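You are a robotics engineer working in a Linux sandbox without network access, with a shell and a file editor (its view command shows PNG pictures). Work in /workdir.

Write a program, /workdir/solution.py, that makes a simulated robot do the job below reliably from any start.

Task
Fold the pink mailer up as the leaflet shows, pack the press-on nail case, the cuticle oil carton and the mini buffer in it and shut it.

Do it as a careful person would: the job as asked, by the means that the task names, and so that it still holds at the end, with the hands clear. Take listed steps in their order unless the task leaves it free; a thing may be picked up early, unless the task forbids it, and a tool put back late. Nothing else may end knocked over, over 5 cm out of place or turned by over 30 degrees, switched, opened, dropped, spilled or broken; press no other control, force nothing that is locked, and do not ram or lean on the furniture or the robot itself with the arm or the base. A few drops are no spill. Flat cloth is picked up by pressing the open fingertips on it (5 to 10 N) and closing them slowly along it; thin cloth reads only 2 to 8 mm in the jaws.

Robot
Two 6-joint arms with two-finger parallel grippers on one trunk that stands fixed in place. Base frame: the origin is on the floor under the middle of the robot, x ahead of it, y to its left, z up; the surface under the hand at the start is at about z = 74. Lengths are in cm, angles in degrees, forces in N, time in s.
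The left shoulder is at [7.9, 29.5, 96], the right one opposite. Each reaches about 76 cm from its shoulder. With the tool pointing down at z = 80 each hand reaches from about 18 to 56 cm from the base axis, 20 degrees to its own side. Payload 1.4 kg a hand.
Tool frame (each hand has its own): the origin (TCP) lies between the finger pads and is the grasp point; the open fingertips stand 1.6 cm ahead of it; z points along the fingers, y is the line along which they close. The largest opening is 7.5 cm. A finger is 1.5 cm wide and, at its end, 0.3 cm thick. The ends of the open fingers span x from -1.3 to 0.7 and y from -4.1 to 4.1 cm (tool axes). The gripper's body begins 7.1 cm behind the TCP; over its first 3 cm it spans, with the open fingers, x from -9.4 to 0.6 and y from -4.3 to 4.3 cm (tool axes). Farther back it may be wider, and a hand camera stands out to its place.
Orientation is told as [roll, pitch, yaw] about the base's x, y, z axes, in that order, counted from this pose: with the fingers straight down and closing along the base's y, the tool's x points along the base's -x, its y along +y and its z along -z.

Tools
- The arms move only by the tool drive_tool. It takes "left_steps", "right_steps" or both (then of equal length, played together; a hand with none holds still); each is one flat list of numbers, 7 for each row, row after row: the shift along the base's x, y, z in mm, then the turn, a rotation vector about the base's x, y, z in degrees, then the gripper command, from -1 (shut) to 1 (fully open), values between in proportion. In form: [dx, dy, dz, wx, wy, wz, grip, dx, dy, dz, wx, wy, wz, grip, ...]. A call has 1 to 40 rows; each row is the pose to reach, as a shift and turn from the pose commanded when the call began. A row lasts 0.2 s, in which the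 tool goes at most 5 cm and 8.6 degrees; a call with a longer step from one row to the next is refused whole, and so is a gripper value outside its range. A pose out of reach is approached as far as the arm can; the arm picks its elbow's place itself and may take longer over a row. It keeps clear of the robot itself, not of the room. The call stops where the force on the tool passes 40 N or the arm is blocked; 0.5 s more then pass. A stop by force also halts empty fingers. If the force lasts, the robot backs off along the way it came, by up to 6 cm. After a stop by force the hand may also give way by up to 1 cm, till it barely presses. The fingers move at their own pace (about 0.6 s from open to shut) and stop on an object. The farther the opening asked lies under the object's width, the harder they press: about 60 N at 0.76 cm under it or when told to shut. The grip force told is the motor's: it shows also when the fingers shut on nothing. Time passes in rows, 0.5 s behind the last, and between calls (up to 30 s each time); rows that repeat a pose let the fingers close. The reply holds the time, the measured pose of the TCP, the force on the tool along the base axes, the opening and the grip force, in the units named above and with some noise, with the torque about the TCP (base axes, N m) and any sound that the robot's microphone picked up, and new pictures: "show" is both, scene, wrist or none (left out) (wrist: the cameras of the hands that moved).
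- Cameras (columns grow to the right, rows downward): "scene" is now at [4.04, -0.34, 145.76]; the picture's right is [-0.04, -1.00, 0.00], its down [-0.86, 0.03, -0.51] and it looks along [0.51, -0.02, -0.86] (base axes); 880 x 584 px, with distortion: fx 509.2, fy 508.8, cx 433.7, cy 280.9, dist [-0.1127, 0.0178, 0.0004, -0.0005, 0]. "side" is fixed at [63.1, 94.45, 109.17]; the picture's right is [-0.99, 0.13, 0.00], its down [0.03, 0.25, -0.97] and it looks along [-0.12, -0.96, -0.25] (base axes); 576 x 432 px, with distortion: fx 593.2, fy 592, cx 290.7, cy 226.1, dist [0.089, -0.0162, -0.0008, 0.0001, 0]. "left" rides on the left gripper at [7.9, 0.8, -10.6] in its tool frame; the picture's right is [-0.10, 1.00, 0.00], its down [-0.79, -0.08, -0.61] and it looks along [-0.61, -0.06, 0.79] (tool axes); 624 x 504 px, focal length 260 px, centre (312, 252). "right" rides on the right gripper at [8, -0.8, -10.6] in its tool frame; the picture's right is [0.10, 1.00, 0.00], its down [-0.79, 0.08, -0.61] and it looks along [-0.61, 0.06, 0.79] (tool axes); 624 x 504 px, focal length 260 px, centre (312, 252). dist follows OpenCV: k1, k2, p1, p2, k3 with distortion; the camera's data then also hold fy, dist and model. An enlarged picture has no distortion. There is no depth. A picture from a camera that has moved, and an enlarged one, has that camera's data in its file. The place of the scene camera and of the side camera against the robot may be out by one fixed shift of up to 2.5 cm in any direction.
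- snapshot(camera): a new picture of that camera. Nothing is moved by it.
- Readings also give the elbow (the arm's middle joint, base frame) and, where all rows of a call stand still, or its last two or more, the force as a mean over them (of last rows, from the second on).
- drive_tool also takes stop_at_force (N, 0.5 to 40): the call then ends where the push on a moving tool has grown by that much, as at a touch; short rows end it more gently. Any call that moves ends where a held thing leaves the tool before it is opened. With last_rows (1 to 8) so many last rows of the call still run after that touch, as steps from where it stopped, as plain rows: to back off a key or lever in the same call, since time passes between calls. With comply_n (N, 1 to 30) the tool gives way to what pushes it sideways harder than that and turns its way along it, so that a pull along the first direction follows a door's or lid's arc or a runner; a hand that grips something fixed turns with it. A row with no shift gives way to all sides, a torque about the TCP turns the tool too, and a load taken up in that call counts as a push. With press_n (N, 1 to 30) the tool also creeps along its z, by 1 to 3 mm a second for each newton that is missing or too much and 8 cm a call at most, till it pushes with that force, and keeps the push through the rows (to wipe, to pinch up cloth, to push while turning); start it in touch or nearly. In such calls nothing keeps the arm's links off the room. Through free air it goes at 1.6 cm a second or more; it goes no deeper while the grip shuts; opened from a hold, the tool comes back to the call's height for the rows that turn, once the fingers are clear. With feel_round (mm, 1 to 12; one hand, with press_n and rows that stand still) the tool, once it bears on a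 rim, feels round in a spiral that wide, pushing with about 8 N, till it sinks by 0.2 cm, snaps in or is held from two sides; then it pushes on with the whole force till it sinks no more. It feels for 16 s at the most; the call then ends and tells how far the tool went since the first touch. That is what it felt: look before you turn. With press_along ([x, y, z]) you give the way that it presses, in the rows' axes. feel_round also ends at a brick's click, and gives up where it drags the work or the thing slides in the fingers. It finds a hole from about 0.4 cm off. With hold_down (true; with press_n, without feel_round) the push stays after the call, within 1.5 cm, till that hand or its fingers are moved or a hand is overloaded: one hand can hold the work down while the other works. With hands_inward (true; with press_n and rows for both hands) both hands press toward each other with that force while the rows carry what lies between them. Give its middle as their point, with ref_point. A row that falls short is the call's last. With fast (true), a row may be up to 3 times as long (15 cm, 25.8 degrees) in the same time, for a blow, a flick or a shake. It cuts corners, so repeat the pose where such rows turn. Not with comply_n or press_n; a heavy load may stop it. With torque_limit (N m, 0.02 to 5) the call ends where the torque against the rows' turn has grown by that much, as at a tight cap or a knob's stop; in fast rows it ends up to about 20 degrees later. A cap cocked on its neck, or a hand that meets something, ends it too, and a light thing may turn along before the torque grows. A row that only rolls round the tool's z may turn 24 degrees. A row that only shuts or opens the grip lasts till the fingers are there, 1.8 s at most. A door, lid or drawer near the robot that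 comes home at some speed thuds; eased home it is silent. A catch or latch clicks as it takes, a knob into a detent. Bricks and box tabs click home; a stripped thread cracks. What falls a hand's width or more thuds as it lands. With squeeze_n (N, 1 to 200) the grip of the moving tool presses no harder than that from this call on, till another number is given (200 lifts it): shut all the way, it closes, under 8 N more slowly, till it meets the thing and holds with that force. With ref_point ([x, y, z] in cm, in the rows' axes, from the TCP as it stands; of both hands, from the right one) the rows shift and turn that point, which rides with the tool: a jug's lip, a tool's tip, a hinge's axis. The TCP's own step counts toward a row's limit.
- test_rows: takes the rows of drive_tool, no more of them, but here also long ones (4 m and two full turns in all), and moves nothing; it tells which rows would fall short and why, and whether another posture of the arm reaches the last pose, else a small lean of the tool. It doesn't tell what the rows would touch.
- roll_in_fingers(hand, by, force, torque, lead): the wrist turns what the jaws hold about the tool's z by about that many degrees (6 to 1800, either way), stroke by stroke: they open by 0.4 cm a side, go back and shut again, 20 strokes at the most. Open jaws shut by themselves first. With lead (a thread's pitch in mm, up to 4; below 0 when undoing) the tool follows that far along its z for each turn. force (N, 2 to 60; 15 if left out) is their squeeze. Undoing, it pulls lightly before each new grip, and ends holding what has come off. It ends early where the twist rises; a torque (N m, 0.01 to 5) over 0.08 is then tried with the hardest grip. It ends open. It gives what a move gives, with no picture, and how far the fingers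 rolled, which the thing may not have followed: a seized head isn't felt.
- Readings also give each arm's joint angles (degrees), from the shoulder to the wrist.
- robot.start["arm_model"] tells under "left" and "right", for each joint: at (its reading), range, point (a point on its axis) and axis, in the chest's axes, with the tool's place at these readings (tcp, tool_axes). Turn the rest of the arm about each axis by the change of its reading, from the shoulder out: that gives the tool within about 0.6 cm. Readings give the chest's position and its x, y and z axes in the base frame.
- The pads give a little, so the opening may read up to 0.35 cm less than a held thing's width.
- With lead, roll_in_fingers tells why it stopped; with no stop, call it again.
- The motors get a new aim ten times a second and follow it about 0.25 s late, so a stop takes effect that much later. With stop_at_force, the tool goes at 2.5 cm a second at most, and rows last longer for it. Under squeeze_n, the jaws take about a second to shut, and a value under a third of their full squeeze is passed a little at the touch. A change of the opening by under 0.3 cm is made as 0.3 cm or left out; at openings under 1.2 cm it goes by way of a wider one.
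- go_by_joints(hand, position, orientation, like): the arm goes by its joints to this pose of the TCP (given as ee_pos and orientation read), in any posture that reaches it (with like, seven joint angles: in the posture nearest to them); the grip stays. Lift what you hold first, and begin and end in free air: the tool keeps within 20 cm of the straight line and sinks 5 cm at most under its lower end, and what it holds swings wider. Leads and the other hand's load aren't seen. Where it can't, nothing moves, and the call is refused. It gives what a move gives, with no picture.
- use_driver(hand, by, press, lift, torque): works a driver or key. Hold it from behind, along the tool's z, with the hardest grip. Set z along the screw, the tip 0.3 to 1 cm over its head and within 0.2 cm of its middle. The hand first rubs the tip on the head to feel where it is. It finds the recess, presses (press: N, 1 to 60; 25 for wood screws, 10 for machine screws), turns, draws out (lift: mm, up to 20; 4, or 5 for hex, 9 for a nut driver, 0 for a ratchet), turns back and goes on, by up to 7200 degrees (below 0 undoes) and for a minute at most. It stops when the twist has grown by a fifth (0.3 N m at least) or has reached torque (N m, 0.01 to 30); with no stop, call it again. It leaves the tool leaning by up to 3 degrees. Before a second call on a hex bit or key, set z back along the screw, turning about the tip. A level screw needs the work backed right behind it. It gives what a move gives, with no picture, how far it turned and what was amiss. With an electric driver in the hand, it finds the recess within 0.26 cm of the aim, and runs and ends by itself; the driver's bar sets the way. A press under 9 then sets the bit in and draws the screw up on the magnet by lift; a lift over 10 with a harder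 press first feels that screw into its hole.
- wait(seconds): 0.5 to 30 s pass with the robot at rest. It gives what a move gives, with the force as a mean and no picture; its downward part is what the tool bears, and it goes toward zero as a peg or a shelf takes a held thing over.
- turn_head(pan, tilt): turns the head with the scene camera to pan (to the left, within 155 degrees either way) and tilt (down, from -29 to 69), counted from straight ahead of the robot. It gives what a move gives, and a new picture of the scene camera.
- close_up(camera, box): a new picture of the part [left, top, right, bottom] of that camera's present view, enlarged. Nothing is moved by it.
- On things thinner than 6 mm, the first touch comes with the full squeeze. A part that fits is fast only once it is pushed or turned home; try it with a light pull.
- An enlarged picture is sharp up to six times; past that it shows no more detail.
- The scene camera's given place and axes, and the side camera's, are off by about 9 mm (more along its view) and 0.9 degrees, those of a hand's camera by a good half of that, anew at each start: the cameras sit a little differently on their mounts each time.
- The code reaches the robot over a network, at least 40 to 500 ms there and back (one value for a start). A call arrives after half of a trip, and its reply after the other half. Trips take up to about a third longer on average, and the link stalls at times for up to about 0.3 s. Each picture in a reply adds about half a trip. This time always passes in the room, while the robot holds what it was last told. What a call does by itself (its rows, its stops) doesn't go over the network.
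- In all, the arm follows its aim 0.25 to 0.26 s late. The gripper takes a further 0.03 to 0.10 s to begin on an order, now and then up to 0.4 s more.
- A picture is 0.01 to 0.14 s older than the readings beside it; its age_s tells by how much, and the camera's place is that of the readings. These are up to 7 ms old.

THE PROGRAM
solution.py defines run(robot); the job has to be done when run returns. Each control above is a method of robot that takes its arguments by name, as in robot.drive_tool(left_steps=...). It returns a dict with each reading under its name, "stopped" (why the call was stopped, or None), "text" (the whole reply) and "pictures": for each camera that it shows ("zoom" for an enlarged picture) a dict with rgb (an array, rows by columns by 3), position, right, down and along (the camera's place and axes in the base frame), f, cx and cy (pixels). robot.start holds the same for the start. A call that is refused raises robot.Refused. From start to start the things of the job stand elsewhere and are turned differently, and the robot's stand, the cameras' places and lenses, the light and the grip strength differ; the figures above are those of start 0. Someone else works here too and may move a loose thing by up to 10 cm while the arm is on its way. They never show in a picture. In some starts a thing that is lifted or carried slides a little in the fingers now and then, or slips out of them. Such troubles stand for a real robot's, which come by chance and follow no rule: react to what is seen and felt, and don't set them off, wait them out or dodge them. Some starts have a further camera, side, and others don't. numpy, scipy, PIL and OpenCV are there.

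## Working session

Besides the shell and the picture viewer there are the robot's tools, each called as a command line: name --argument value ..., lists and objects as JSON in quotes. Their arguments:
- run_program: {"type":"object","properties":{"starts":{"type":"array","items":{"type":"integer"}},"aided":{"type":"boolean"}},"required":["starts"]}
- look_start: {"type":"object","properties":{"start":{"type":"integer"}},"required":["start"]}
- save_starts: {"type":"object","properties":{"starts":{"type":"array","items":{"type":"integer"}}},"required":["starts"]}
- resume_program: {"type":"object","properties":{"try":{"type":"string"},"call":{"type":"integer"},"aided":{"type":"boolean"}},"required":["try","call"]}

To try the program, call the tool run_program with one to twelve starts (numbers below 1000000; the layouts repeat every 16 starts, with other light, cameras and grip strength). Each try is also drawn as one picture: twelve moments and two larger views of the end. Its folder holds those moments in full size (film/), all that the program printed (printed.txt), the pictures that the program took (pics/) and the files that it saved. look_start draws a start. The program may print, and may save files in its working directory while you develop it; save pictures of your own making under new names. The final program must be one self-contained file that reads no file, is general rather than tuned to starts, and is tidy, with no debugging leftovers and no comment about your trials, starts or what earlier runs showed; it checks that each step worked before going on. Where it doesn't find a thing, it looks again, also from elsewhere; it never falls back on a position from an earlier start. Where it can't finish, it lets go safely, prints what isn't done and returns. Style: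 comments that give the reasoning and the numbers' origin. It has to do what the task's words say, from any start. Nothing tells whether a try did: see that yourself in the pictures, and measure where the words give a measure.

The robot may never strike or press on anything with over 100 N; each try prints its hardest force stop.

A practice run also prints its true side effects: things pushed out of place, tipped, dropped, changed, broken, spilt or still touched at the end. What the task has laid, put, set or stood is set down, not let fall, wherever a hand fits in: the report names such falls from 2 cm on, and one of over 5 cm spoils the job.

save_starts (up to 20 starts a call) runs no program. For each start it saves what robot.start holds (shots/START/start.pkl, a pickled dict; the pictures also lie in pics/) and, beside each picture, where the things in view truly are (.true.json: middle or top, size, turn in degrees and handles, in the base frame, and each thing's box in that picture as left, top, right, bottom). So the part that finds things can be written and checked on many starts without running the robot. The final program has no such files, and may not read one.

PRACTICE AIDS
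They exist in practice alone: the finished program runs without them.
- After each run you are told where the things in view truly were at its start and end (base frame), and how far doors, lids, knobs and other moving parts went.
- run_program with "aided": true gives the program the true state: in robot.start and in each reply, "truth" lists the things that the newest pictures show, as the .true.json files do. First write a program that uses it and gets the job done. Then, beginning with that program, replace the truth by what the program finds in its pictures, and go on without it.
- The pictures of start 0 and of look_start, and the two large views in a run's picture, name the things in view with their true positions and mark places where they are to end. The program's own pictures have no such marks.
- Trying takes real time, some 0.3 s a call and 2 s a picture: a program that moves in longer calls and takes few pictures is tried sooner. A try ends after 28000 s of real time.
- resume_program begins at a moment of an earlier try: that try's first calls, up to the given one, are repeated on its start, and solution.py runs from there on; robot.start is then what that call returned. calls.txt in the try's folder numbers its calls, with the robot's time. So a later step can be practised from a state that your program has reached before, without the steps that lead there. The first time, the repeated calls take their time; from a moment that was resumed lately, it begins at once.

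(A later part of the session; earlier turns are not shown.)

```bash
cd /workdir/src; ./ov 134
```

```text
start48: find@0 wings@3 wings@70 wings@116 back@134 front@178 front@223 ![left hand does not see mailer where it was.] front@281 ![left hand does not see mailer where it was.] front@304 ear@340 ear@380 ear@398 ear@424 side@441 side@496 case@558 case@578 carton@607 ![jaws missed cuticle oil carton.] carton@631 ![jaws missed cuticle oil carton.] carton@654 buffer@697 ![tray is not where it was.] buffer@713 ![tray is not where it was.] buffer@728 ![tray is not where it was.] buffer@743 buffer@759 ![mini buffer is not where it was.] buffer@776 ![mini buffer is not where it was.]
start49: find@0 wings@3 wings@76 back@127 front@182 front@215 ear@247 ear@284 ![ear did not turn from there.] ear@317 ear@364 ear@392 side@411 side@468 case@527 carton@556 buffer@587 tuck@615 lid@647
start51: find@0 wings@3 wings@82 back@138 front@191 front@222 front@266 front@286 ear@311 ear@349 ear@367 ear@395 side@413 side@465 case@514 carton@543 buffer@574 tuck@601 lid@632
start52: find@0 wings@3 wings@54 wings@73 back@112 front@158 front@196 ear@240 ear@278 ear@295 ![left hand fell short: arm would meet robot's body.] ear@351 ear@376 side@394 side@462 case@510 carton@539 buffer@569 tuck@610 lid@642
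start53: find@0 wings@3 wings@45 wings@64 back@114 front@159 front@193 ear@249 ear@286 ear@313 ear@330 ear@358 side@376 side@440 case@500 carton@529 buffer@572 tuck@599 lid@641
start56: find@0 wings@3 wings@67 back@117 front@162 front@206 ear@262 ear@300 ear@318 ear@348 side@367 side@420 case@483 ![press-on nail case is not to be seen.] case@511 carton@527 buffer@562 tuck@571 lid@603
start57: find@0 wings@3 wings@69 back@119 front@163 front@197 ear@240 ear@284 ear@302 ear@329 side@349 side@403 case@452 carton@481 buffer@524 tuck@552 lid@583
start58: find@0 wings@3 wings@52 wings@102 back@169 front@227 front@275 ear@304 ear@341 ear@359 ear@389 side@407 side@469 side@480 case@544 case@564 carton@594 buffer@625 tray@653 tuck@665 lid@698
start59: find@0 wings@3 wings@69 back@125 front@171 front@215 front@257 ear@279 ear@318 ear@337 ear@364 side@393 side@447 case@509 case@531 ![left hand stopped: stopped in row 1 (left hand): held thing ] case@563 carton@592 buffer@635 tray@663 tray@676 tuck@687 lid@730
start60: find@0 wings@3 wings@56 wings@82 back@120 back@160 front@200 front@235 front@277 front@318 ear@358 ear@398 ear@416 ear@441 side@460 ![left hand fell short: arm would meet other arm.] side@521 side@574 ![left hand does not see mailer where it was.] side@600 side@645 side@687 ![mailer does not look as it should.] ![mailer does not look as it should.] ![mailer does not look as it should.] ![mailer does not look as it should.] ![mailer does not look as it should.] ![mailer does not look as it should.] ![mailer does not look as it should.]
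start62: find@0 wings@3 wings@40 back@102 front@146 front@190 front@221 front@240 ear@259 ear@301 ear@319 ear@349 side@370 side@434 side@445 ![outer wall did not rise.] side@491 case@540 carton@569 buffer@599 tuck@625 lid@656
start63: find@0 wings@3 wings@46 wings@73 back@131 front@173 front@206 front@249 front@269 ear@289 ear@326 ear@344 ear@382 side@400 side@455 case@516 case@536 carton@566 buffer@597 tray@625 tuck@637 lid@668
```

```bash
cd /workdir/src; ls; wc -l *.py; cat k_pack.py
```

```text
a_geo.py
b_arm.py
c_rig.py
d_model.py
dry.py
dry.txt
e_see.py
ev.py
f_find.py
fmap.py
g_plan.py
h_ways.py
i_bench.py
j_fold.py
k_pack.py
l_job.py
lg
lib.py
mk.sh
ov
sub.py
sv.py
t.py
t2.py
t3.py
t4.py
t5.py
tr
trm.py
tt
tt2
x1.py
x2.py
x3.py
z_debug.py
   110 a_geo.py
   121 b_arm.py
   206 c_rig.py
   144 d_model.py
    52 dry.py
   233 e_see.py
    27 ev.py
   157 f_find.py
    17 fmap.py
   204 g_plan.py
   500 h_ways.py
   307 i_bench.py
   293 j_fold.py
   180 k_pack.py
   222 l_job.py
    63 lib.py
     4 sub.py
     6 sv.py
     8 t.py
    19 t2.py
    14 t3.py
    11 t4.py
     8 t5.py
    11 trm.py
    27 x1.py
    13 x2.py
     7 x3.py
   143 z_debug.py
  3107 total
# ---------------------------------------------------------------- packing

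GOODS = (CASE, CARTON, BUFFER)
# Place and turn in the mailer, or their mirror image. They leave room for the fingers, the tuck flap and the wings.
PLACES = {CASE: (-2.6, 1.8, 0), CARTON: (-1.5, -2.9, 0), BUFFER: (5.7, 0.7, 90)}
SOFT_GRIP = 6
SNUG = 1.0  # just over the floor the carton is moved up to the case, for the tuck flap comes down 1.1 cm inside the front wall


class Packer(Folder):
    """Moving the goods from the tray into the mailer."""

    def __init__(self, robot):
        super().__init__(robot)
        self.tray_home, self.packed = None, {}

    def find_goods(self):
        """Survey the table, and find each of the goods that are still to be packed closely."""
        self.survey()
        view, tray = self.head_view(gaze=self.gaze), self.space.things[TRAY]
        self.space.things = {TRAY: tray}
        for name in GOODS:
            with suppress(Failed):
                if name not in self.packed:
                    thing, view = self.search(Thing(name, tray.centre + TRAY_FLOOR * UP, 0), view if self.gaze == GAZES[0] else None)
                    around = thing.centre + 10 * vec(list(product((-1, 1), (-1, 1), (0,))))
                    self.space.things[name] = find(self.head_view(around), self.wood, thing, 2)[0]

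    def spot(self, name, view, thing, radius, turn=12):
        """A thing where a hand's view shows it, or None. Glare may leave no more of the carton than its end."""
        seen, score = find(view, self.woods[name], thing, radius, turn)
        return seen if score > (0.1 if thing.name == CARTON else 0.2) else None

    def look_at(self, name, thing, radius):
        """Put a hand's pose right by where its camera shows a thing."""
        hand, view = self.hands[name], self.hand_view(name)
        seen = self.spot(name, view, thing, radius)
        if seen:
            turn = rot(UP, np.clip(thing.yaw - seen.yaw, -8, 8))
            hand.shift, hand.turn = hand.shift + thing.centre - view.pivot - turn @ (seen.centre - view.pivot), turn @ hand.turn
        return bool(seen)

    def in_hand(self, name, thing, p, R):
        """Where a held thing would be if the hand were back at a pose. So a grip off its middle shows, and so does a slide."""
        hand, view = self.hands[name], self.hand_view(name)
        view.turn, view.shift = R @ hand.pose[1].T, p - hand.pose[0]
        if np.abs(hand.opening - thing.size[1:]).min() > 0.7:
            raise Failed(f'the {thing.name} has left the jaws')
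        return self.spot(name, view, thing, 2.5, 1) or thing

    def look_in(self, name):
        """Find one of the goods in the mailer, whose walls hide it from the head. It is packed if the lid's flaps pass it."""
        hand = self.prepare([look_in()], []).hand
        view = self.look(hand)
        thing = self.spot(hand, view, Thing(name, self.mailer.at(0, 0, CARD), 0), 9, 90)
        if not thing:
            raise Failed(f'the {name} is not to be seen')
        u, v, _ = self.mailer.local(thing.corners()).T
        self.space.things.pop(name, None)
        if self.mailer.gap('base', thing.centre) < 0.5 and ((np.abs(u).max() < 8.6 and v.min() > -4.2) or not self.can_pick(thing)):
            self.packed[name] = self.mailer.local(thing.centre)
        return thing

    def drag_tray(self, goal):
        """Fingertips pull the tray by its floor, as nearly from ahead of its middle as they can, so that it keeps its turn."""
        tray = self.space.things[TRAY]
        spots, heading = vec(list(product((-5, -2.5, 0, 2.5, 5), np.arange(-8, 8.1, 4 / 3)))), (unit(goal - tray.centre) @ tray.R)[:2]
        spots = spots[np.argsort(np.abs(spots @ (-heading[1], heading[0])) - 0.3 * spots @ heading)[:22]]
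        plan = self.prepare([press_on(spots, 10, [tray.moved(p, tray.yaw) for p in np.linspace(tray.centre, goal, 3)], tray)], [])
        if not self.look_at(plan.hand, tray, 3):
            raise Failed('the tray is not where it was')
        steps = plan.steps(self.mailer)
        self.touch_down(plan.hand, *steps[1:3])
        self.rig.move(plan.hand, steps[3:], stride=1.2)
        self.held = plan
        self.find_goods()

    def can_pick(self, thing):
        plan = choose(self.space, self.mailer, [pick_and_put(thing)], [])
        return plan and plan.room > 0.8

    def fetch_tray(self, name, radius):
        """Draw the tray no farther than brings one of the goods within a radius of a shoulder."""
        things, table = self.space.things, self.space.table
        tray, thing = things[TRAY], things[name]
        self.tray_home = tray.centre if self.tray_home is None else self.tray_home

        def cost(shift):
            X = np.concatenate([tray.underside() + k * shift for k in (0.5, 1)])
            room = min(table.map.read(table.free, X).min(), table.map.read(table.inside, X).min() + 1,
                       *[self.mailer.gap(panel, X + UP).min() - 5 for panel in PANELS])
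            reach = min(norm((thing.centre + shift - foot)[:2]) for foot in FOOT.values())
            return norm(shift) + 4 * max(reach - radius, 0) + 20 * max(1 - room, 0)
        shift = min(vec(list(product(range(-30, 11, 2), range(-20, 21, 2), (0,)))), key=cost)
        if norm(shift) < 2 or tray.gap(thing.centre) > 0:
            raise Failed(f'no hand gets at the {name}')
        self.drag_tray(tray.centre + shift)

    def goals_for(self, name):
        u, v, yaw = PLACES[name]
        sides = [np.sign(self.packed[CASE][0] * PLACES[CASE][0])] if CASE in self.packed else (1, -1)
        return [(side * u, v, yaw + half) for side in sides for half in (0, 180)]

    def lower(self, name, step, offsets, push):
        """Come down to a pose by way of offsets from it. Friction sends the hand sideways as it sets off, so it is put right at each."""
        hand = self.hands[name]
        self.rig.move(name, [Step(step.p + offsets[0], step.R)], stride=0.8)
        for offset in offsets[1:]:
            lack = np.clip(step.p + offset - hand.pose[0], (-1.4, -1.4, -4), 1.4)
            self.rig.go(name, hand.aim[0] + lack, push=-push * UP * (offset is offsets[-1]), stride=0.4)

    def pick(self, plan, thing):
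        """Gives the pose in which the jaws closed."""
        rig, hand, steps = self.rig, self.hands[plan.hand], plan.steps(self.mailer)
        seen = self.look_at(hand.name, thing, 3)
        rig.move(hand.name, steps[1:2], stride=1.5)
        if not self.look_at(hand.name, thing, 2 if seen else 3):
            raise Failed(f'the {thing.name} is not where it was')
        self.lower(hand.name, steps[2], [2.3 * UP, 1.8 * UP, ZERO], 3)
        if self.feel(hand.name, thing.centre[2], 1.0) < -1.3:
            raise Failed(f'a finger came down on the {thing.name}')
        rig.go(hand.name, hand.aim[0] + (steps[3].p[2] + 0.1 - hand.aim[0][2]) * UP)
        rig.go(hand.name, jaws=0, squeeze_n=SOFT_GRIP, rest=4)
        if np.abs(hand.opening - thing.size[1:]).min() > 0.7:
            raise Failed(f'the jaws missed the {thing.name}')
        p, R = hand.pose
        self.space.things.pop(thing.name, None)
        self.space.loads[hand.name] = (thing.underside() - p) @ R
        rig.go(hand.name, p + 2.8 * UP, stride=0.8)
        return p, R

    def put(self, plan, thing, p, R):
        hand, steps = self.hands[plan.hand], plan.steps(self.mailer)
        # It stays low until it is beside the mailer, so that it would not fall far.
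        beside = self.mailer.at(19 * np.sign(self.mailer.local(p)[0]), -1, steps[5].p[2] - TABLE)
        if self.space.room(hand.name, beside[None], steps[4].R[None], hand.opening, self.mailer)[0] > 1 and norm(p - self.mailer.centre) > 22:
            self.travel(hand.name, beside, steps[4].R)
        self.travel(hand.name, steps[4].p, steps[4].R)
        self.look(hand.name)
        off = (self.in_hand(hand.name, thing, p, R).centre - p) @ R - (thing.centre - steps[3].p) @ steps[3].R
        step = Step(steps[6].p - steps[6].R @ (off * (1, 0, 1)), steps[6].R)
        self.rig.go(hand.name, step.p + 7.2 * UP, step.R)
        self.set_down(hand.name, step, SNUG * self.mailer.v * (thing.name == CARTON))

    def set_down(self, name, step, aside=ZERO):
        """Lower what a hand holds until it bears on what is under it, and only then let go."""
        rig, hand = self.rig, self.hands[name]
        self.lower(name, step, [3.2 * UP, 2.2 * UP] + [0.8 * UP, 0.7 * UP + aside] * bool(aside.any()) + [aside], 2.5)
        if hand.pose[0][2] > step.p[2] + 2.3:
            raise Failed('what the hand holds has caught on something')
        rig.go(name, jaws=hand.opening + 1.0, push=-1.5 * UP, rest=2)
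        self.space.loads = {}
        rig.go(name, hand.aim[0] + 8 * UP, stride=1)

    def pack(self, name):
        self.find_goods()
        thing = self.space.things.get(name)
        if not thing or self.mailer.gap('base', thing.centre) < 0.5:
            thing = self.look_in(name)
        if name in self.packed:
            return
        way = pick_and_put(thing, self.goals_for(name))
        if self.mailer.gap('base', thing.centre) > 0.5:
            if not self.can_pick(thing):
                return self.fetch_tray(name, 49)
            if best_stand(self.space, self.mailer, FOR_PACKING, [({}, [way], [])])[0] < -2:
                return self.fetch_tray(name, 44)
            self.stand(FOR_PACKING, [({}, [way], [])])
        plan = self.prepare([way], [])
        p, R = self.pick(plan, thing)
        try:
            self.put(plan, thing, p, R)
        except Failed:
            if self.space.loads and self.hands[plan.hand].opening > 1:
                self.travel(plan.hand, p + 3.2 * UP, R)
                self.set_down(plan.hand, Step(p, R))
            raise
        self.look_in(name)
```

```bash
cd /workdir/src; cat f_find.py; cat l_job.py
```

```text
# ---------------------------------------------------------------- finding things on the table

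class Map:
    """A level square seen from above; rows run along x and columns along y."""

    def __init__(self, middle, half, cell):
        self.middle, self.cell, self.n = middle, cell, int(half / cell)

    def points(self):
        k = np.arange(-self.n, self.n + 1) * self.cell
        return self.middle + np.stack(np.broadcast_arrays(k[:, None], k, 0), -1)

    def of(self, view, image):
        """What an image holds at each cell; 0 where that is out of sight."""
        P, cam = self.points(), view.camera
        px = np.where((unit(P - cam['position']) @ cam['along'])[..., None] > 0.5, project(cam, P), -9)
        return cv2.remap(np.float32(image * (1 - view.blind)), np.float32(px), None, cv2.INTER_LINEAR)

    def cells(self, P):
        return ((P - self.middle) / self.cell + self.n)[..., :2]

    def read(self, image, P):
        return image[tuple(np.moveaxis(np.clip(np.rint(self.cells(P)), 0, 2 * self.n).astype(int), -1, 0))]

    def shadow(self, view, shapes):
        """The cells that convex shapes hide from a camera."""
        eye, mask = view.camera['position'], np.zeros((2 * self.n + 1,) * 2, np.uint8)
        for P in shapes:
            cells = self.cells(eye + (P - eye) * (self.middle[2] - eye[2]) / (P[:, 2:] - eye[2]))
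            cv2.fillConvexPoly(mask, cv2.convexHull(np.int32(16 * cells[:, ::-1])), 1, shift=4)
        return mask


def disc(radius):
    return cv2.getStructuringElement(cv2.MORPH_ELLIPSE, (2 * radius + 1,) * 2)


def match(view, votes, thing, radius, yaws, cell):
    """Slide and turn a thing until its shapes cover votes of 1 with votes of -1 around. Gives it and a score up to 1."""
    middle = np.r_[thing.centre[:2], np.median(np.concatenate(thing.shapes())[:, 2])]
    size = 1.3 * norm(np.concatenate(thing.shapes()) - middle).max() + 6 * cell
    small, large, best = Map(middle, size, cell), Map(middle, size + radius, cell), (-np.inf, thing)
    ground = large.of(view, np.clip(votes, -1, 1))
    if thing.name == CASE:
        # Glare on its glossy lid pales the colours, so they count by how far they stand out from those around.
        ground -= cv2.GaussianBlur(ground, (0, 0), 0.7 / cell)
        ground /= np.sqrt(cv2.GaussianBlur(ground ** 2, (0, 0), 0.7 / cell)) + 0.01
    # Where glare or a finger leaves several places equally good, the nearest wins.
    strayed = 0.03 * (norm(large.points() - middle)[small.n:-small.n, small.n:-small.n] / radius) ** 2
    for yaw in yaws:
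        inside = small.shadow(view, thing.moved(thing.centre, yaw).shapes())
        ring = cv2.dilate(inside, disc(3)) - inside
        kernel = cv2.GaussianBlur(np.float32(inside / max(inside.sum(), 1) - ring / max(ring.sum(), 1)) / 2, (0, 0), 0.7)
        _, score, _, at = cv2.minMaxLoc(cv2.matchTemplate(ground, kernel, cv2.TM_CCORR) - strayed)
        if score > best[0]:
            best = score, thing.moved(middle[:2] + (vec(at[::-1]) - large.n + small.n) * cell, yaw)
    return best[::-1]


def wood_colour(view):
    """Pinkness and yellowness of the table, the most yellow large thing before the robot. Other colours count from these."""
    pink, yellow, seen = (Map(vec(52, 0, TABLE), 33, 1).of(view, image) for image in (view.pink, view.yellow, 1))
    order = np.argsort((2 * pink - yellow)[seen > .99])
    return [np.median(image[seen > .99][order[len(order) // 20:len(order) // 3]]) for image in (pink, yellow)]


TRAY, CASE, CARTON, BUFFER = 'order tray', 'press-on nail case', 'cuticle oil carton', 'mini buffer'
SIZES = {TRAY: vec(16, 21, 1.2), CASE: vec(8.5, 5.2, 1.6), CARTON: vec(11, 1.8, 1.7), BUFFER: vec(7.5, 2.4, 1.6)}
TRAY_FLOOR = 0.4
# The case is as white as the tray, so it is found by the red and yellow nails on its label: middle and half width of each.
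NAILS = [(a, b, width) for a, width in ((-3.25, .54), (0, .47), (3.25, .35)) for b in (1.42, -0.64)]


def votes_for(name, pink, yellow):
    """Above 0 where the colour, counted from the table's, is a thing's. Each limit lies half way to the nearest other colour."""
    if name == TRAY:
        return np.minimum(np.maximum(2 * pink - yellow - .2, -pink - .1), 2 * (.17 - pink)) / .1
    if name == CARTON:
        return np.minimum(-pink - .11, .45 - yellow) / .06
    if name == BUFFER:
        return np.minimum(pink - .2, -yellow - .29) / .07
    return np.minimum(pink - .14, .6 - pink) / .04


class Thing:
    """The tray or one of the goods; centre is the middle of its underside."""

    def __init__(self, name, centre, yaw):
        self.name, self.size, self.centre, self.yaw, self.R = name, SIZES[name], centre, yaw, rot(UP, yaw)

    def moved(self, centre, yaw):
        return Thing(self.name, np.r_[centre, self.centre[len(centre):]], yaw)

    def at(self, shares):
        return self.centre + (vec(shares) * self.size) @ self.R.T

    def corners(self):
        return self.at(list(product((-.5, .5), (-.5, .5), (0, 1))))

    def shapes(self):
        if self.name != CASE:
            return [self.corners()]
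        k = np.arange(0, 360, 30)
        return [self.at(np.stack([a + width * cos(k), b + 0.88 * sin(k), self.size[2] + 0 * k], 1) / self.size) for a, b, width in NAILS]

    def underside(self):
        return self.at(list(product(np.linspace(-.5, .5, 7), np.linspace(-.5, .5, 7 if self.name == TRAY else 2), (0,))))

    def gap(self, X):
        return box_gap((X - self.centre) @ self.R, self.size * (-.5, -.5, -9), self.size * (.5, .5, 1))


def find(view, wood, thing, radius, turn=180):
    """Search for the mailer or a thing near where it is believed to be: first roughly, then closely."""
    votes = view.red / 2 if thing.name == CASE else votes_for(thing.name, view.pink - wood[0], view.yellow - wood[1])
    cell = 0.25 if thing.name in (CASE, CARTON, BUFFER) else 0.8
    thing, _ = match(view, votes, thing, radius, thing.yaw + np.arange(-turn, turn, 6), cell)
    return match(view, votes, thing, 1 + radius / 5, thing.yaw + np.arange(-6, 7), 0.4 * cell)


class Table:
    """The table's edge and its free part. One picture tells no height, so all behind that part counts as 30 cm tall."""

    def __init__(self, view, wood, mailer, tray):
        self.map = Map(vec(55, -5, TABLE), 65, 0.5)
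        pink, yellow, light = (self.map.of(view, cv2.GaussianBlur(image, (0, 0), 1.2)) for image in (view.pink, view.yellow, view.light))
        seen, grey = self.map.of(view, 1) > .99, 2 * (pink - wood[0]) - (yellow - wood[1])
        # Glare and shade change the wood's colour gradually; the floor and all that stands on the table begin with a step.
        step = sum(k * cv2.morphologyEx(image, cv2.MORPH_GRADIENT, disc(1)) for k, image in ((1.5, yellow), (1, light)))
        even = seen & (step < 0.075 + 1.5 * np.median(step[seen & (grey < .06)]))
        n, patches = cv2.connectedComponents(cv2.erode(np.uint8(even), disc(2)))
        wooden = cv2.dilate(np.uint8(np.isin(patches, [k for k in range(1, n) if np.percentile(grey[patches == k], 25) < 0.15])), disc(3))
        work = cv2.dilate(self.map.shadow(view, mailer.shapes() + tray.shapes()), disc(1))
        # An edge of the table is a line that has nearly all the wood on one side and runs along it for 18 cm.
        border, cells = self.outline(wooden | work)[:, 0, ::-1], np.moveaxis(np.indices(seen.shape), 0, -1)
        in_sight = cv2.erode(np.uint8(seen & (work == 0)), disc(4))[tuple(border.T)]
        self.inside = np.full(seen.shape, 30.0)
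        for normal in arm_plane(np.arange(0, 360, 0.5))[0][:, :2]:
            offset = np.percentile(border @ normal, 98)
            if in_sight[abs(offset - border @ normal) < 1.5].sum() * self.map.cell > 18:
                self.inside = np.minimum(self.inside, (offset + 1 - cells @ normal) * self.map.cell)
        glare = seen & (grey < np.where(light > np.percentile(light[wooden > 0], 15), 0.32, 0.1)) & (self.inside > 0)
        free = cv2.fillPoly(0 * work, [self.outline(wooden | work | glare)], 1)
        behind = cv2.morphologyEx((np.maximum.accumulate(free) - free) * seen, cv2.MORPH_OPEN, disc(8))
        self.free = self.map.cell * np.subtract(*(cv2.distanceTransform(m, cv2.DIST_L2, 5).clip(0, 999) for m in (1 - behind, behind)))

    @staticmethod
    def outline(mask):
        mask = cv2.morphologyEx(cv2.morphologyEx(mask, cv2.MORPH_CLOSE, disc(3)), cv2.MORPH_OPEN, disc(3))
        return max(cv2.findContours(mask, cv2.RETR_EXTERNAL, cv2.CHAIN_APPROX_NONE)[0], key=cv2.contourArea)

    def gap(self, X):
        """Beyond the edge a finger would find nothing to stand on, so that is out of bounds too."""
        height = X[..., 2] - TABLE
        return np.minimum(np.maximum(self.map.read(self.free, X), height - 30), np.maximum(self.map.read(self.inside, X), 3 * height - 2))


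# ---------------------------------------------------------------- the job

# The arms are short and their wrists turn little, so each stage has its own best place and turn for the base (x, y, yaw).
FOR_WING = {'R': (36, -12, -135), 'L': (32, -11, -88)}
FOR_WALLS, FOR_SIDES, FOR_PACKING, FOR_LID = (38, -12, -135), (41, -11, -84), (37, -9, -90), (39, -5, -158)
FOR_REFOLD = {'wingR': (33, -13, -128), 'wingL': (36, -16, -88)}
UPRIGHT_WING, TURNED_EAR = 80, 74
FRONT_ENOUGH = 149  # after less the front wall leans out, and its ears then stand too high for the side walls to roll over them
RIDGE = 9.2         # where the top of a side wall is highest until its tabs are home
TRIES = 7
EARS = ('fearR', 'bearR', 'fearL', 'bearL')
HOLDS = {'L': [AT_EAR], 'R': [AT_SIDE]}


def wing_sweeps(name, rest):
    """A finger that fits under a low wing may lack the reach to fold it right over. Then it first raises it for a better one."""
    return [sweep_over(name, 168, 10.6, rest)] + [sweep_over(name, 85, 10.6, rest, 1.3)] * (rest < 35)


def wing_works(mailer, side):
    name, holds = 'wing' + side, [ON_LID[side]]
    rest = mailer.angle[name]
    return ([({}, [flip_up(name, 12)], holds)] * (rest < 7)
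            + [({name: angle}, wing_sweeps(name, angle), holds) for angle in {max(rest, 14), max(rest, 40)}])


def side_works(side):
    ears = dict.fromkeys(EARS, 90)
    return [(ears, [roll_over(side)], HOLDS[side]), ({**ears, **dict.fromkeys(wall_creases(side), 90)}, [press_top(side, RIDGE, 14)], [])]


def side_doubts(side):
    return {'outer' + side: 24, 'inner' + side: 24, 'back': 10, 'front': 4}


def front_works(rest):
    """While the wall is lifted, the base has to be held near it or it tilts. Then that hand makes way for the wall."""
    angles = {'back': 78, 'lid': -55, 'front': rest}
    return ([(angles, [sweep_over('front', 100, 19, rest, rocked=rest < ROCK)], [AFTER_ROCKING if rest < ROCK else BY_FRONT])] * (rest < 30)
            + [({**angles, 'front': max(rest, 45)}, [sweep_over('front', FRONT_BEND, 19, 45)], [ON_BASE])])


class Job(Packer):
    """The steps of the leaflet. The wings are bent first, because they are the only handles that the flat blank has."""

    def __init__(self, robot):
        super().__init__(robot)
        self.clicks, self.presses = dict.fromkeys(SIGN, 0), dict.fromkeys(SIGN, 0)
        self.flips, self.front_bends, self.twists = dict.fromkeys(SIGN, 0), [], 0
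        self.caught = self.trouble = None

    def raise_wing(self):
        """The blank is hard to turn before it has a handle, so the wing that has more room as it lies comes first."""
        def task(side):
            return (*FOR_WING[side][:2], FOR_WING[side][2] if handles(self.mailer) else self.mailer.yaw), wing_works(self.mailer, side)

        def merit(side):
            return best_stand(self.space, self.mailer, *task(side))[0] + 0.1 * (side == 'L') + self.mailer.angle['wing' + side]
        sides = [side for side in SIGN if self.mailer.angle['wing' + side] <= UPRIGHT_WING]
        side = sides[0] if len(sides) == 1 else max(sides, key=merit)
        name = 'wing' + side
        self.stand(*task(side))
        for _ in range(2):
            if self.mailer.angle[name] < 7:
                self.flips[side] += 1
                self.flip(name, [ON_LID[side]], (9, 11, 13, 15)[self.flips[side] % 4])
        if self.mailer.angle[name] >= 7:
            self.sweep(name, wing_sweeps(name, self.mailer.angle[name]), [ON_LID[side]])

    def raise_back(self):
        self.stand(FOR_WALLS, [({}, Z_FOLDS, [BY_BACK])] + front_works(0))
        self.back_wall()
        self.survey(back=15, lid=15, bearR=6, bearL=6)

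    def raise_front(self):
        self.stand(FOR_WALLS, front_works(self.mailer.angle['front']))
        upright = self.mailer.angle['front'] >= 30
        bend = self.sweep('front', *front_works(self.mailer.angle['front'])[0][1:], most=14)
        self.front_bends += [bend] * upright

    def front_stands(self):
        return self.mailer.angle['front'] > 66 and (max(self.front_bends, default=0) > FRONT_ENOUGH or len(self.front_bends) > 2)

    def turn_ear(self, name):
        """The place is chosen for the ears that are still to come too, which saves sliding."""
        later = [ear for ear in EARS if self.mailer.angle[ear] <= TURNED_EAR]
        self.stand(FOR_SIDES, [(dict.fromkeys(later[:k], 90), [swing_in(ear)], [AT_FRONT]) for k, ear in enumerate(later)] + side_works('L')[:1])
        before = self.mailer.angle[name]
        self.swing(name, [AT_FRONT])
        if self.mailer.angle[name] < min(before + 15, 60):
            raise Cramped('the ear did not turn from there')

    def close_side(self, side):
        clicks = self.rig.clicks
        try:
            if self.mailer.stands(side):
                self.presses[side] += 1
                if self.presses[side] > 1:
                    self.squeeze_wall(side)
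                self.press_tabs(side, RIDGE + (0.3, 0, -0.3)[self.presses[side] % 3], min(12 + 4 * self.presses[side], HARDEST))
            else:
                self.presses[side] = 0
                self.stand(FOR_SIDES, side_works(side), 0.9)
                self.side_wall(side, HOLDS[side])
        finally:
            self.clicks[side] += self.rig.clicks - clicks
        self.survey(**side_doubts(side))
        if self.clicks[side] > 1:
            self.mailer = self.mailer.but(**dict.fromkeys(wall_creases(side), 90)).settled()

    def square_wing(self, name):
        """A wing that leans inward is in the tuck flap's way, and one that leans outward catches on the side wall."""
        if self.mailer.angle[name] > 94:
            self.stand(self.mailer.pose, [({}, EASE_WING[name], ON_BOX)])
            self.twist(EASE_WING[name], **{name: 90})
        else:
            self.stand(FOR_REFOLD[name], [({}, [refold(name)], ON_BOX)])
            self.refold_wing(name)
        self.caught = None
        self.survey(**{name: 8})

    def bend_tuck(self):
        """This also opens the lid, if it is half shut."""
        self.stand(FOR_LID, [({}, BEND_TUCK, ON_BOX), ({'lid': -49, 'tuck': 80}, [tuck_in()], ON_BOX)])
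        self.twist(BEND_TUCK, tuck=76, lid=np.interp(self.mailer.angle['lid'], (-60, 0), (-49, -28)))
        self.twists += 1

    def tucked(self):
        return self.mailer.angle['lid'] > max(55, 160 - self.mailer.angle['tuck'])

    def close_lid(self):
        self.twists = 0
        try:
            if self.tucked():
                self.stand(FOR_LID, [({}, [press_lid()], [])])
                self.press_again(HARDEST)
            else:
                self.stand(FOR_LID, [({}, [tuck_in()], ON_BOX)])
                self.shut(21)
        except Failed as trouble:
            self.mailer = self.mailer.but(tuck=min(self.mailer.angle['tuck'], 98))
            self.caught = min(EASE_WING, key=self.mailer.angle.get) if isinstance(trouble, Jammed) else None
            raise
        self.survey(lid=25, tuck=20)

    def stages(self):
        """Lists of steps. A step is a name, whether it is done, the work, and the creases in doubt if that breaks off."""
        def side_wall(side):
            # Each of its two tabs clicks as it goes home.
            return ('roll the side walls in', lambda: self.mailer.stands(side) and (self.clicks[side] > 1 or self.presses[side] > 2),
                    partial(self.close_side, side), side_doubts(side))

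        def wings(least, most):
            return [('set the wings square', lambda name=name: self.tucked() or (least < self.mailer.angle[name] < most and name != self.caught),
                     partial(self.square_wing, name), {'lid': 10, name: 10}) for name in EASE_WING]
        yield [('find the mailer', lambda: self.mailer is not None, self.survey, {})]
        yield [('bend the wings', lambda some=some: some(self.mailer.angle['wing' + side] > UPRIGHT_WING for side in SIGN),
                self.raise_wing, {'wingR': 26, 'wingL': 26}) for some in (any, all)]
        yield [('raise the back wall', lambda: self.mailer.angle['back'] > 52, self.raise_back, {'back': 20, 'lid': 20, 'wingR': 10})]
        yield [('raise the front wall', self.front_stands, self.raise_front, {'front': 26, 'fearR': 11, 'fearL': 11})]
        yield [('turn the ears in', lambda ear=ear: self.mailer.angle[ear] > TURNED_EAR or self.mailer.stands('L'),
                partial(self.turn_ear, ear), {'back': 10, ear: 24}) for ear in EARS] + [side_wall('L')]
        yield [side_wall(side) for side in 'LR']
        yield [('pack the ' + name, lambda name=name: name in self.packed, partial(self.pack, name), {}) for name in GOODS]
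        yield [('put the tray back', lambda: self.tray_home is None or norm(self.space.things[TRAY].centre - self.tray_home) < 2.5,
                lambda: self.drag_tray(self.tray_home), {})]
        yield from ([step] for step in wings(85, 97))
        # A finger slides off a flap that stands at much less than a right angle, instead of laying it over.
        yield [('shut the lid', lambda: self.tucked() or self.mailer.angle['lid'] < 8, self.bend_tuck, {'lid': 30, 'tuck': 20}), *wings(81, 100),
               ('bend the tuck flap', lambda: self.tucked() or self.mailer.angle['tuck'] > 77 - 6 * self.twists, self.bend_tuck, {'lid': 22, 'tuck': 25}),
               ('shut the lid', lambda: self.tucked() and self.mailer.angle['lid'] > 83, self.close_lid, {'lid': 30, 'tuck': 20})]

    def recover(self, creases):
        for side in SIGN:
            if self.presses[side] and self.clicks[side] < 2:
                creases = {**side_doubts(side), **creases}
        for _ in range(3):
            try:
                self.back_off()
                self.space.things = {name: thing for name, thing in self.space.things.items() if name == TRAY}
                self.survey(**creases)
                return
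            except Failed as trouble:
                print(f'While getting clear: {trouble}.')
                creases = {'back': 10, 'lid': 15, **creases}

    def attempt(self, text, work, creases):
        """After any trouble, get clear and look at everything again. A place that is cramped, or brings the same trouble twice, is shunned."""
        try:
            work()
        except Failed as trouble:
            print(f'Trying to {text}: {trouble}.')
            if self.mailer and (isinstance(trouble, Cramped) or str(trouble) == self.trouble):
                self.space.cramped.append(self.mailer.pose)
            self.trouble = str(trouble)
            self.recover(creases)
        else:
            self.space.cramped, self.trouble = [], None

    def finish(self, stage):
        """Work at the first step that is not done, for a later look may show that an earlier one has failed."""
        tries = [0] * len(stage)
        while True:
            k = next((k for k, (_, done, *_) in enumerate(stage) if not done()), None)
            if k is None or tries[k] == TRIES:
                return [] if k is None else stage[k:]
            tries[k] += 1
            self.attempt(stage[k][0], *stage[k][2:])

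    def do(self):
        stages = list(self.stages())
        for k, stage in enumerate(stages):
            left = self.finish(stage)
            if left:
                self.recover({})
                print('Not done: ' + ', '.join(dict.fromkeys(text for text, *_ in sum(stages[k + 1:], left))) + '.')
                return
        print('The mailer is folded, packed and shut.')


def run(robot):
    Job(robot).do()
```

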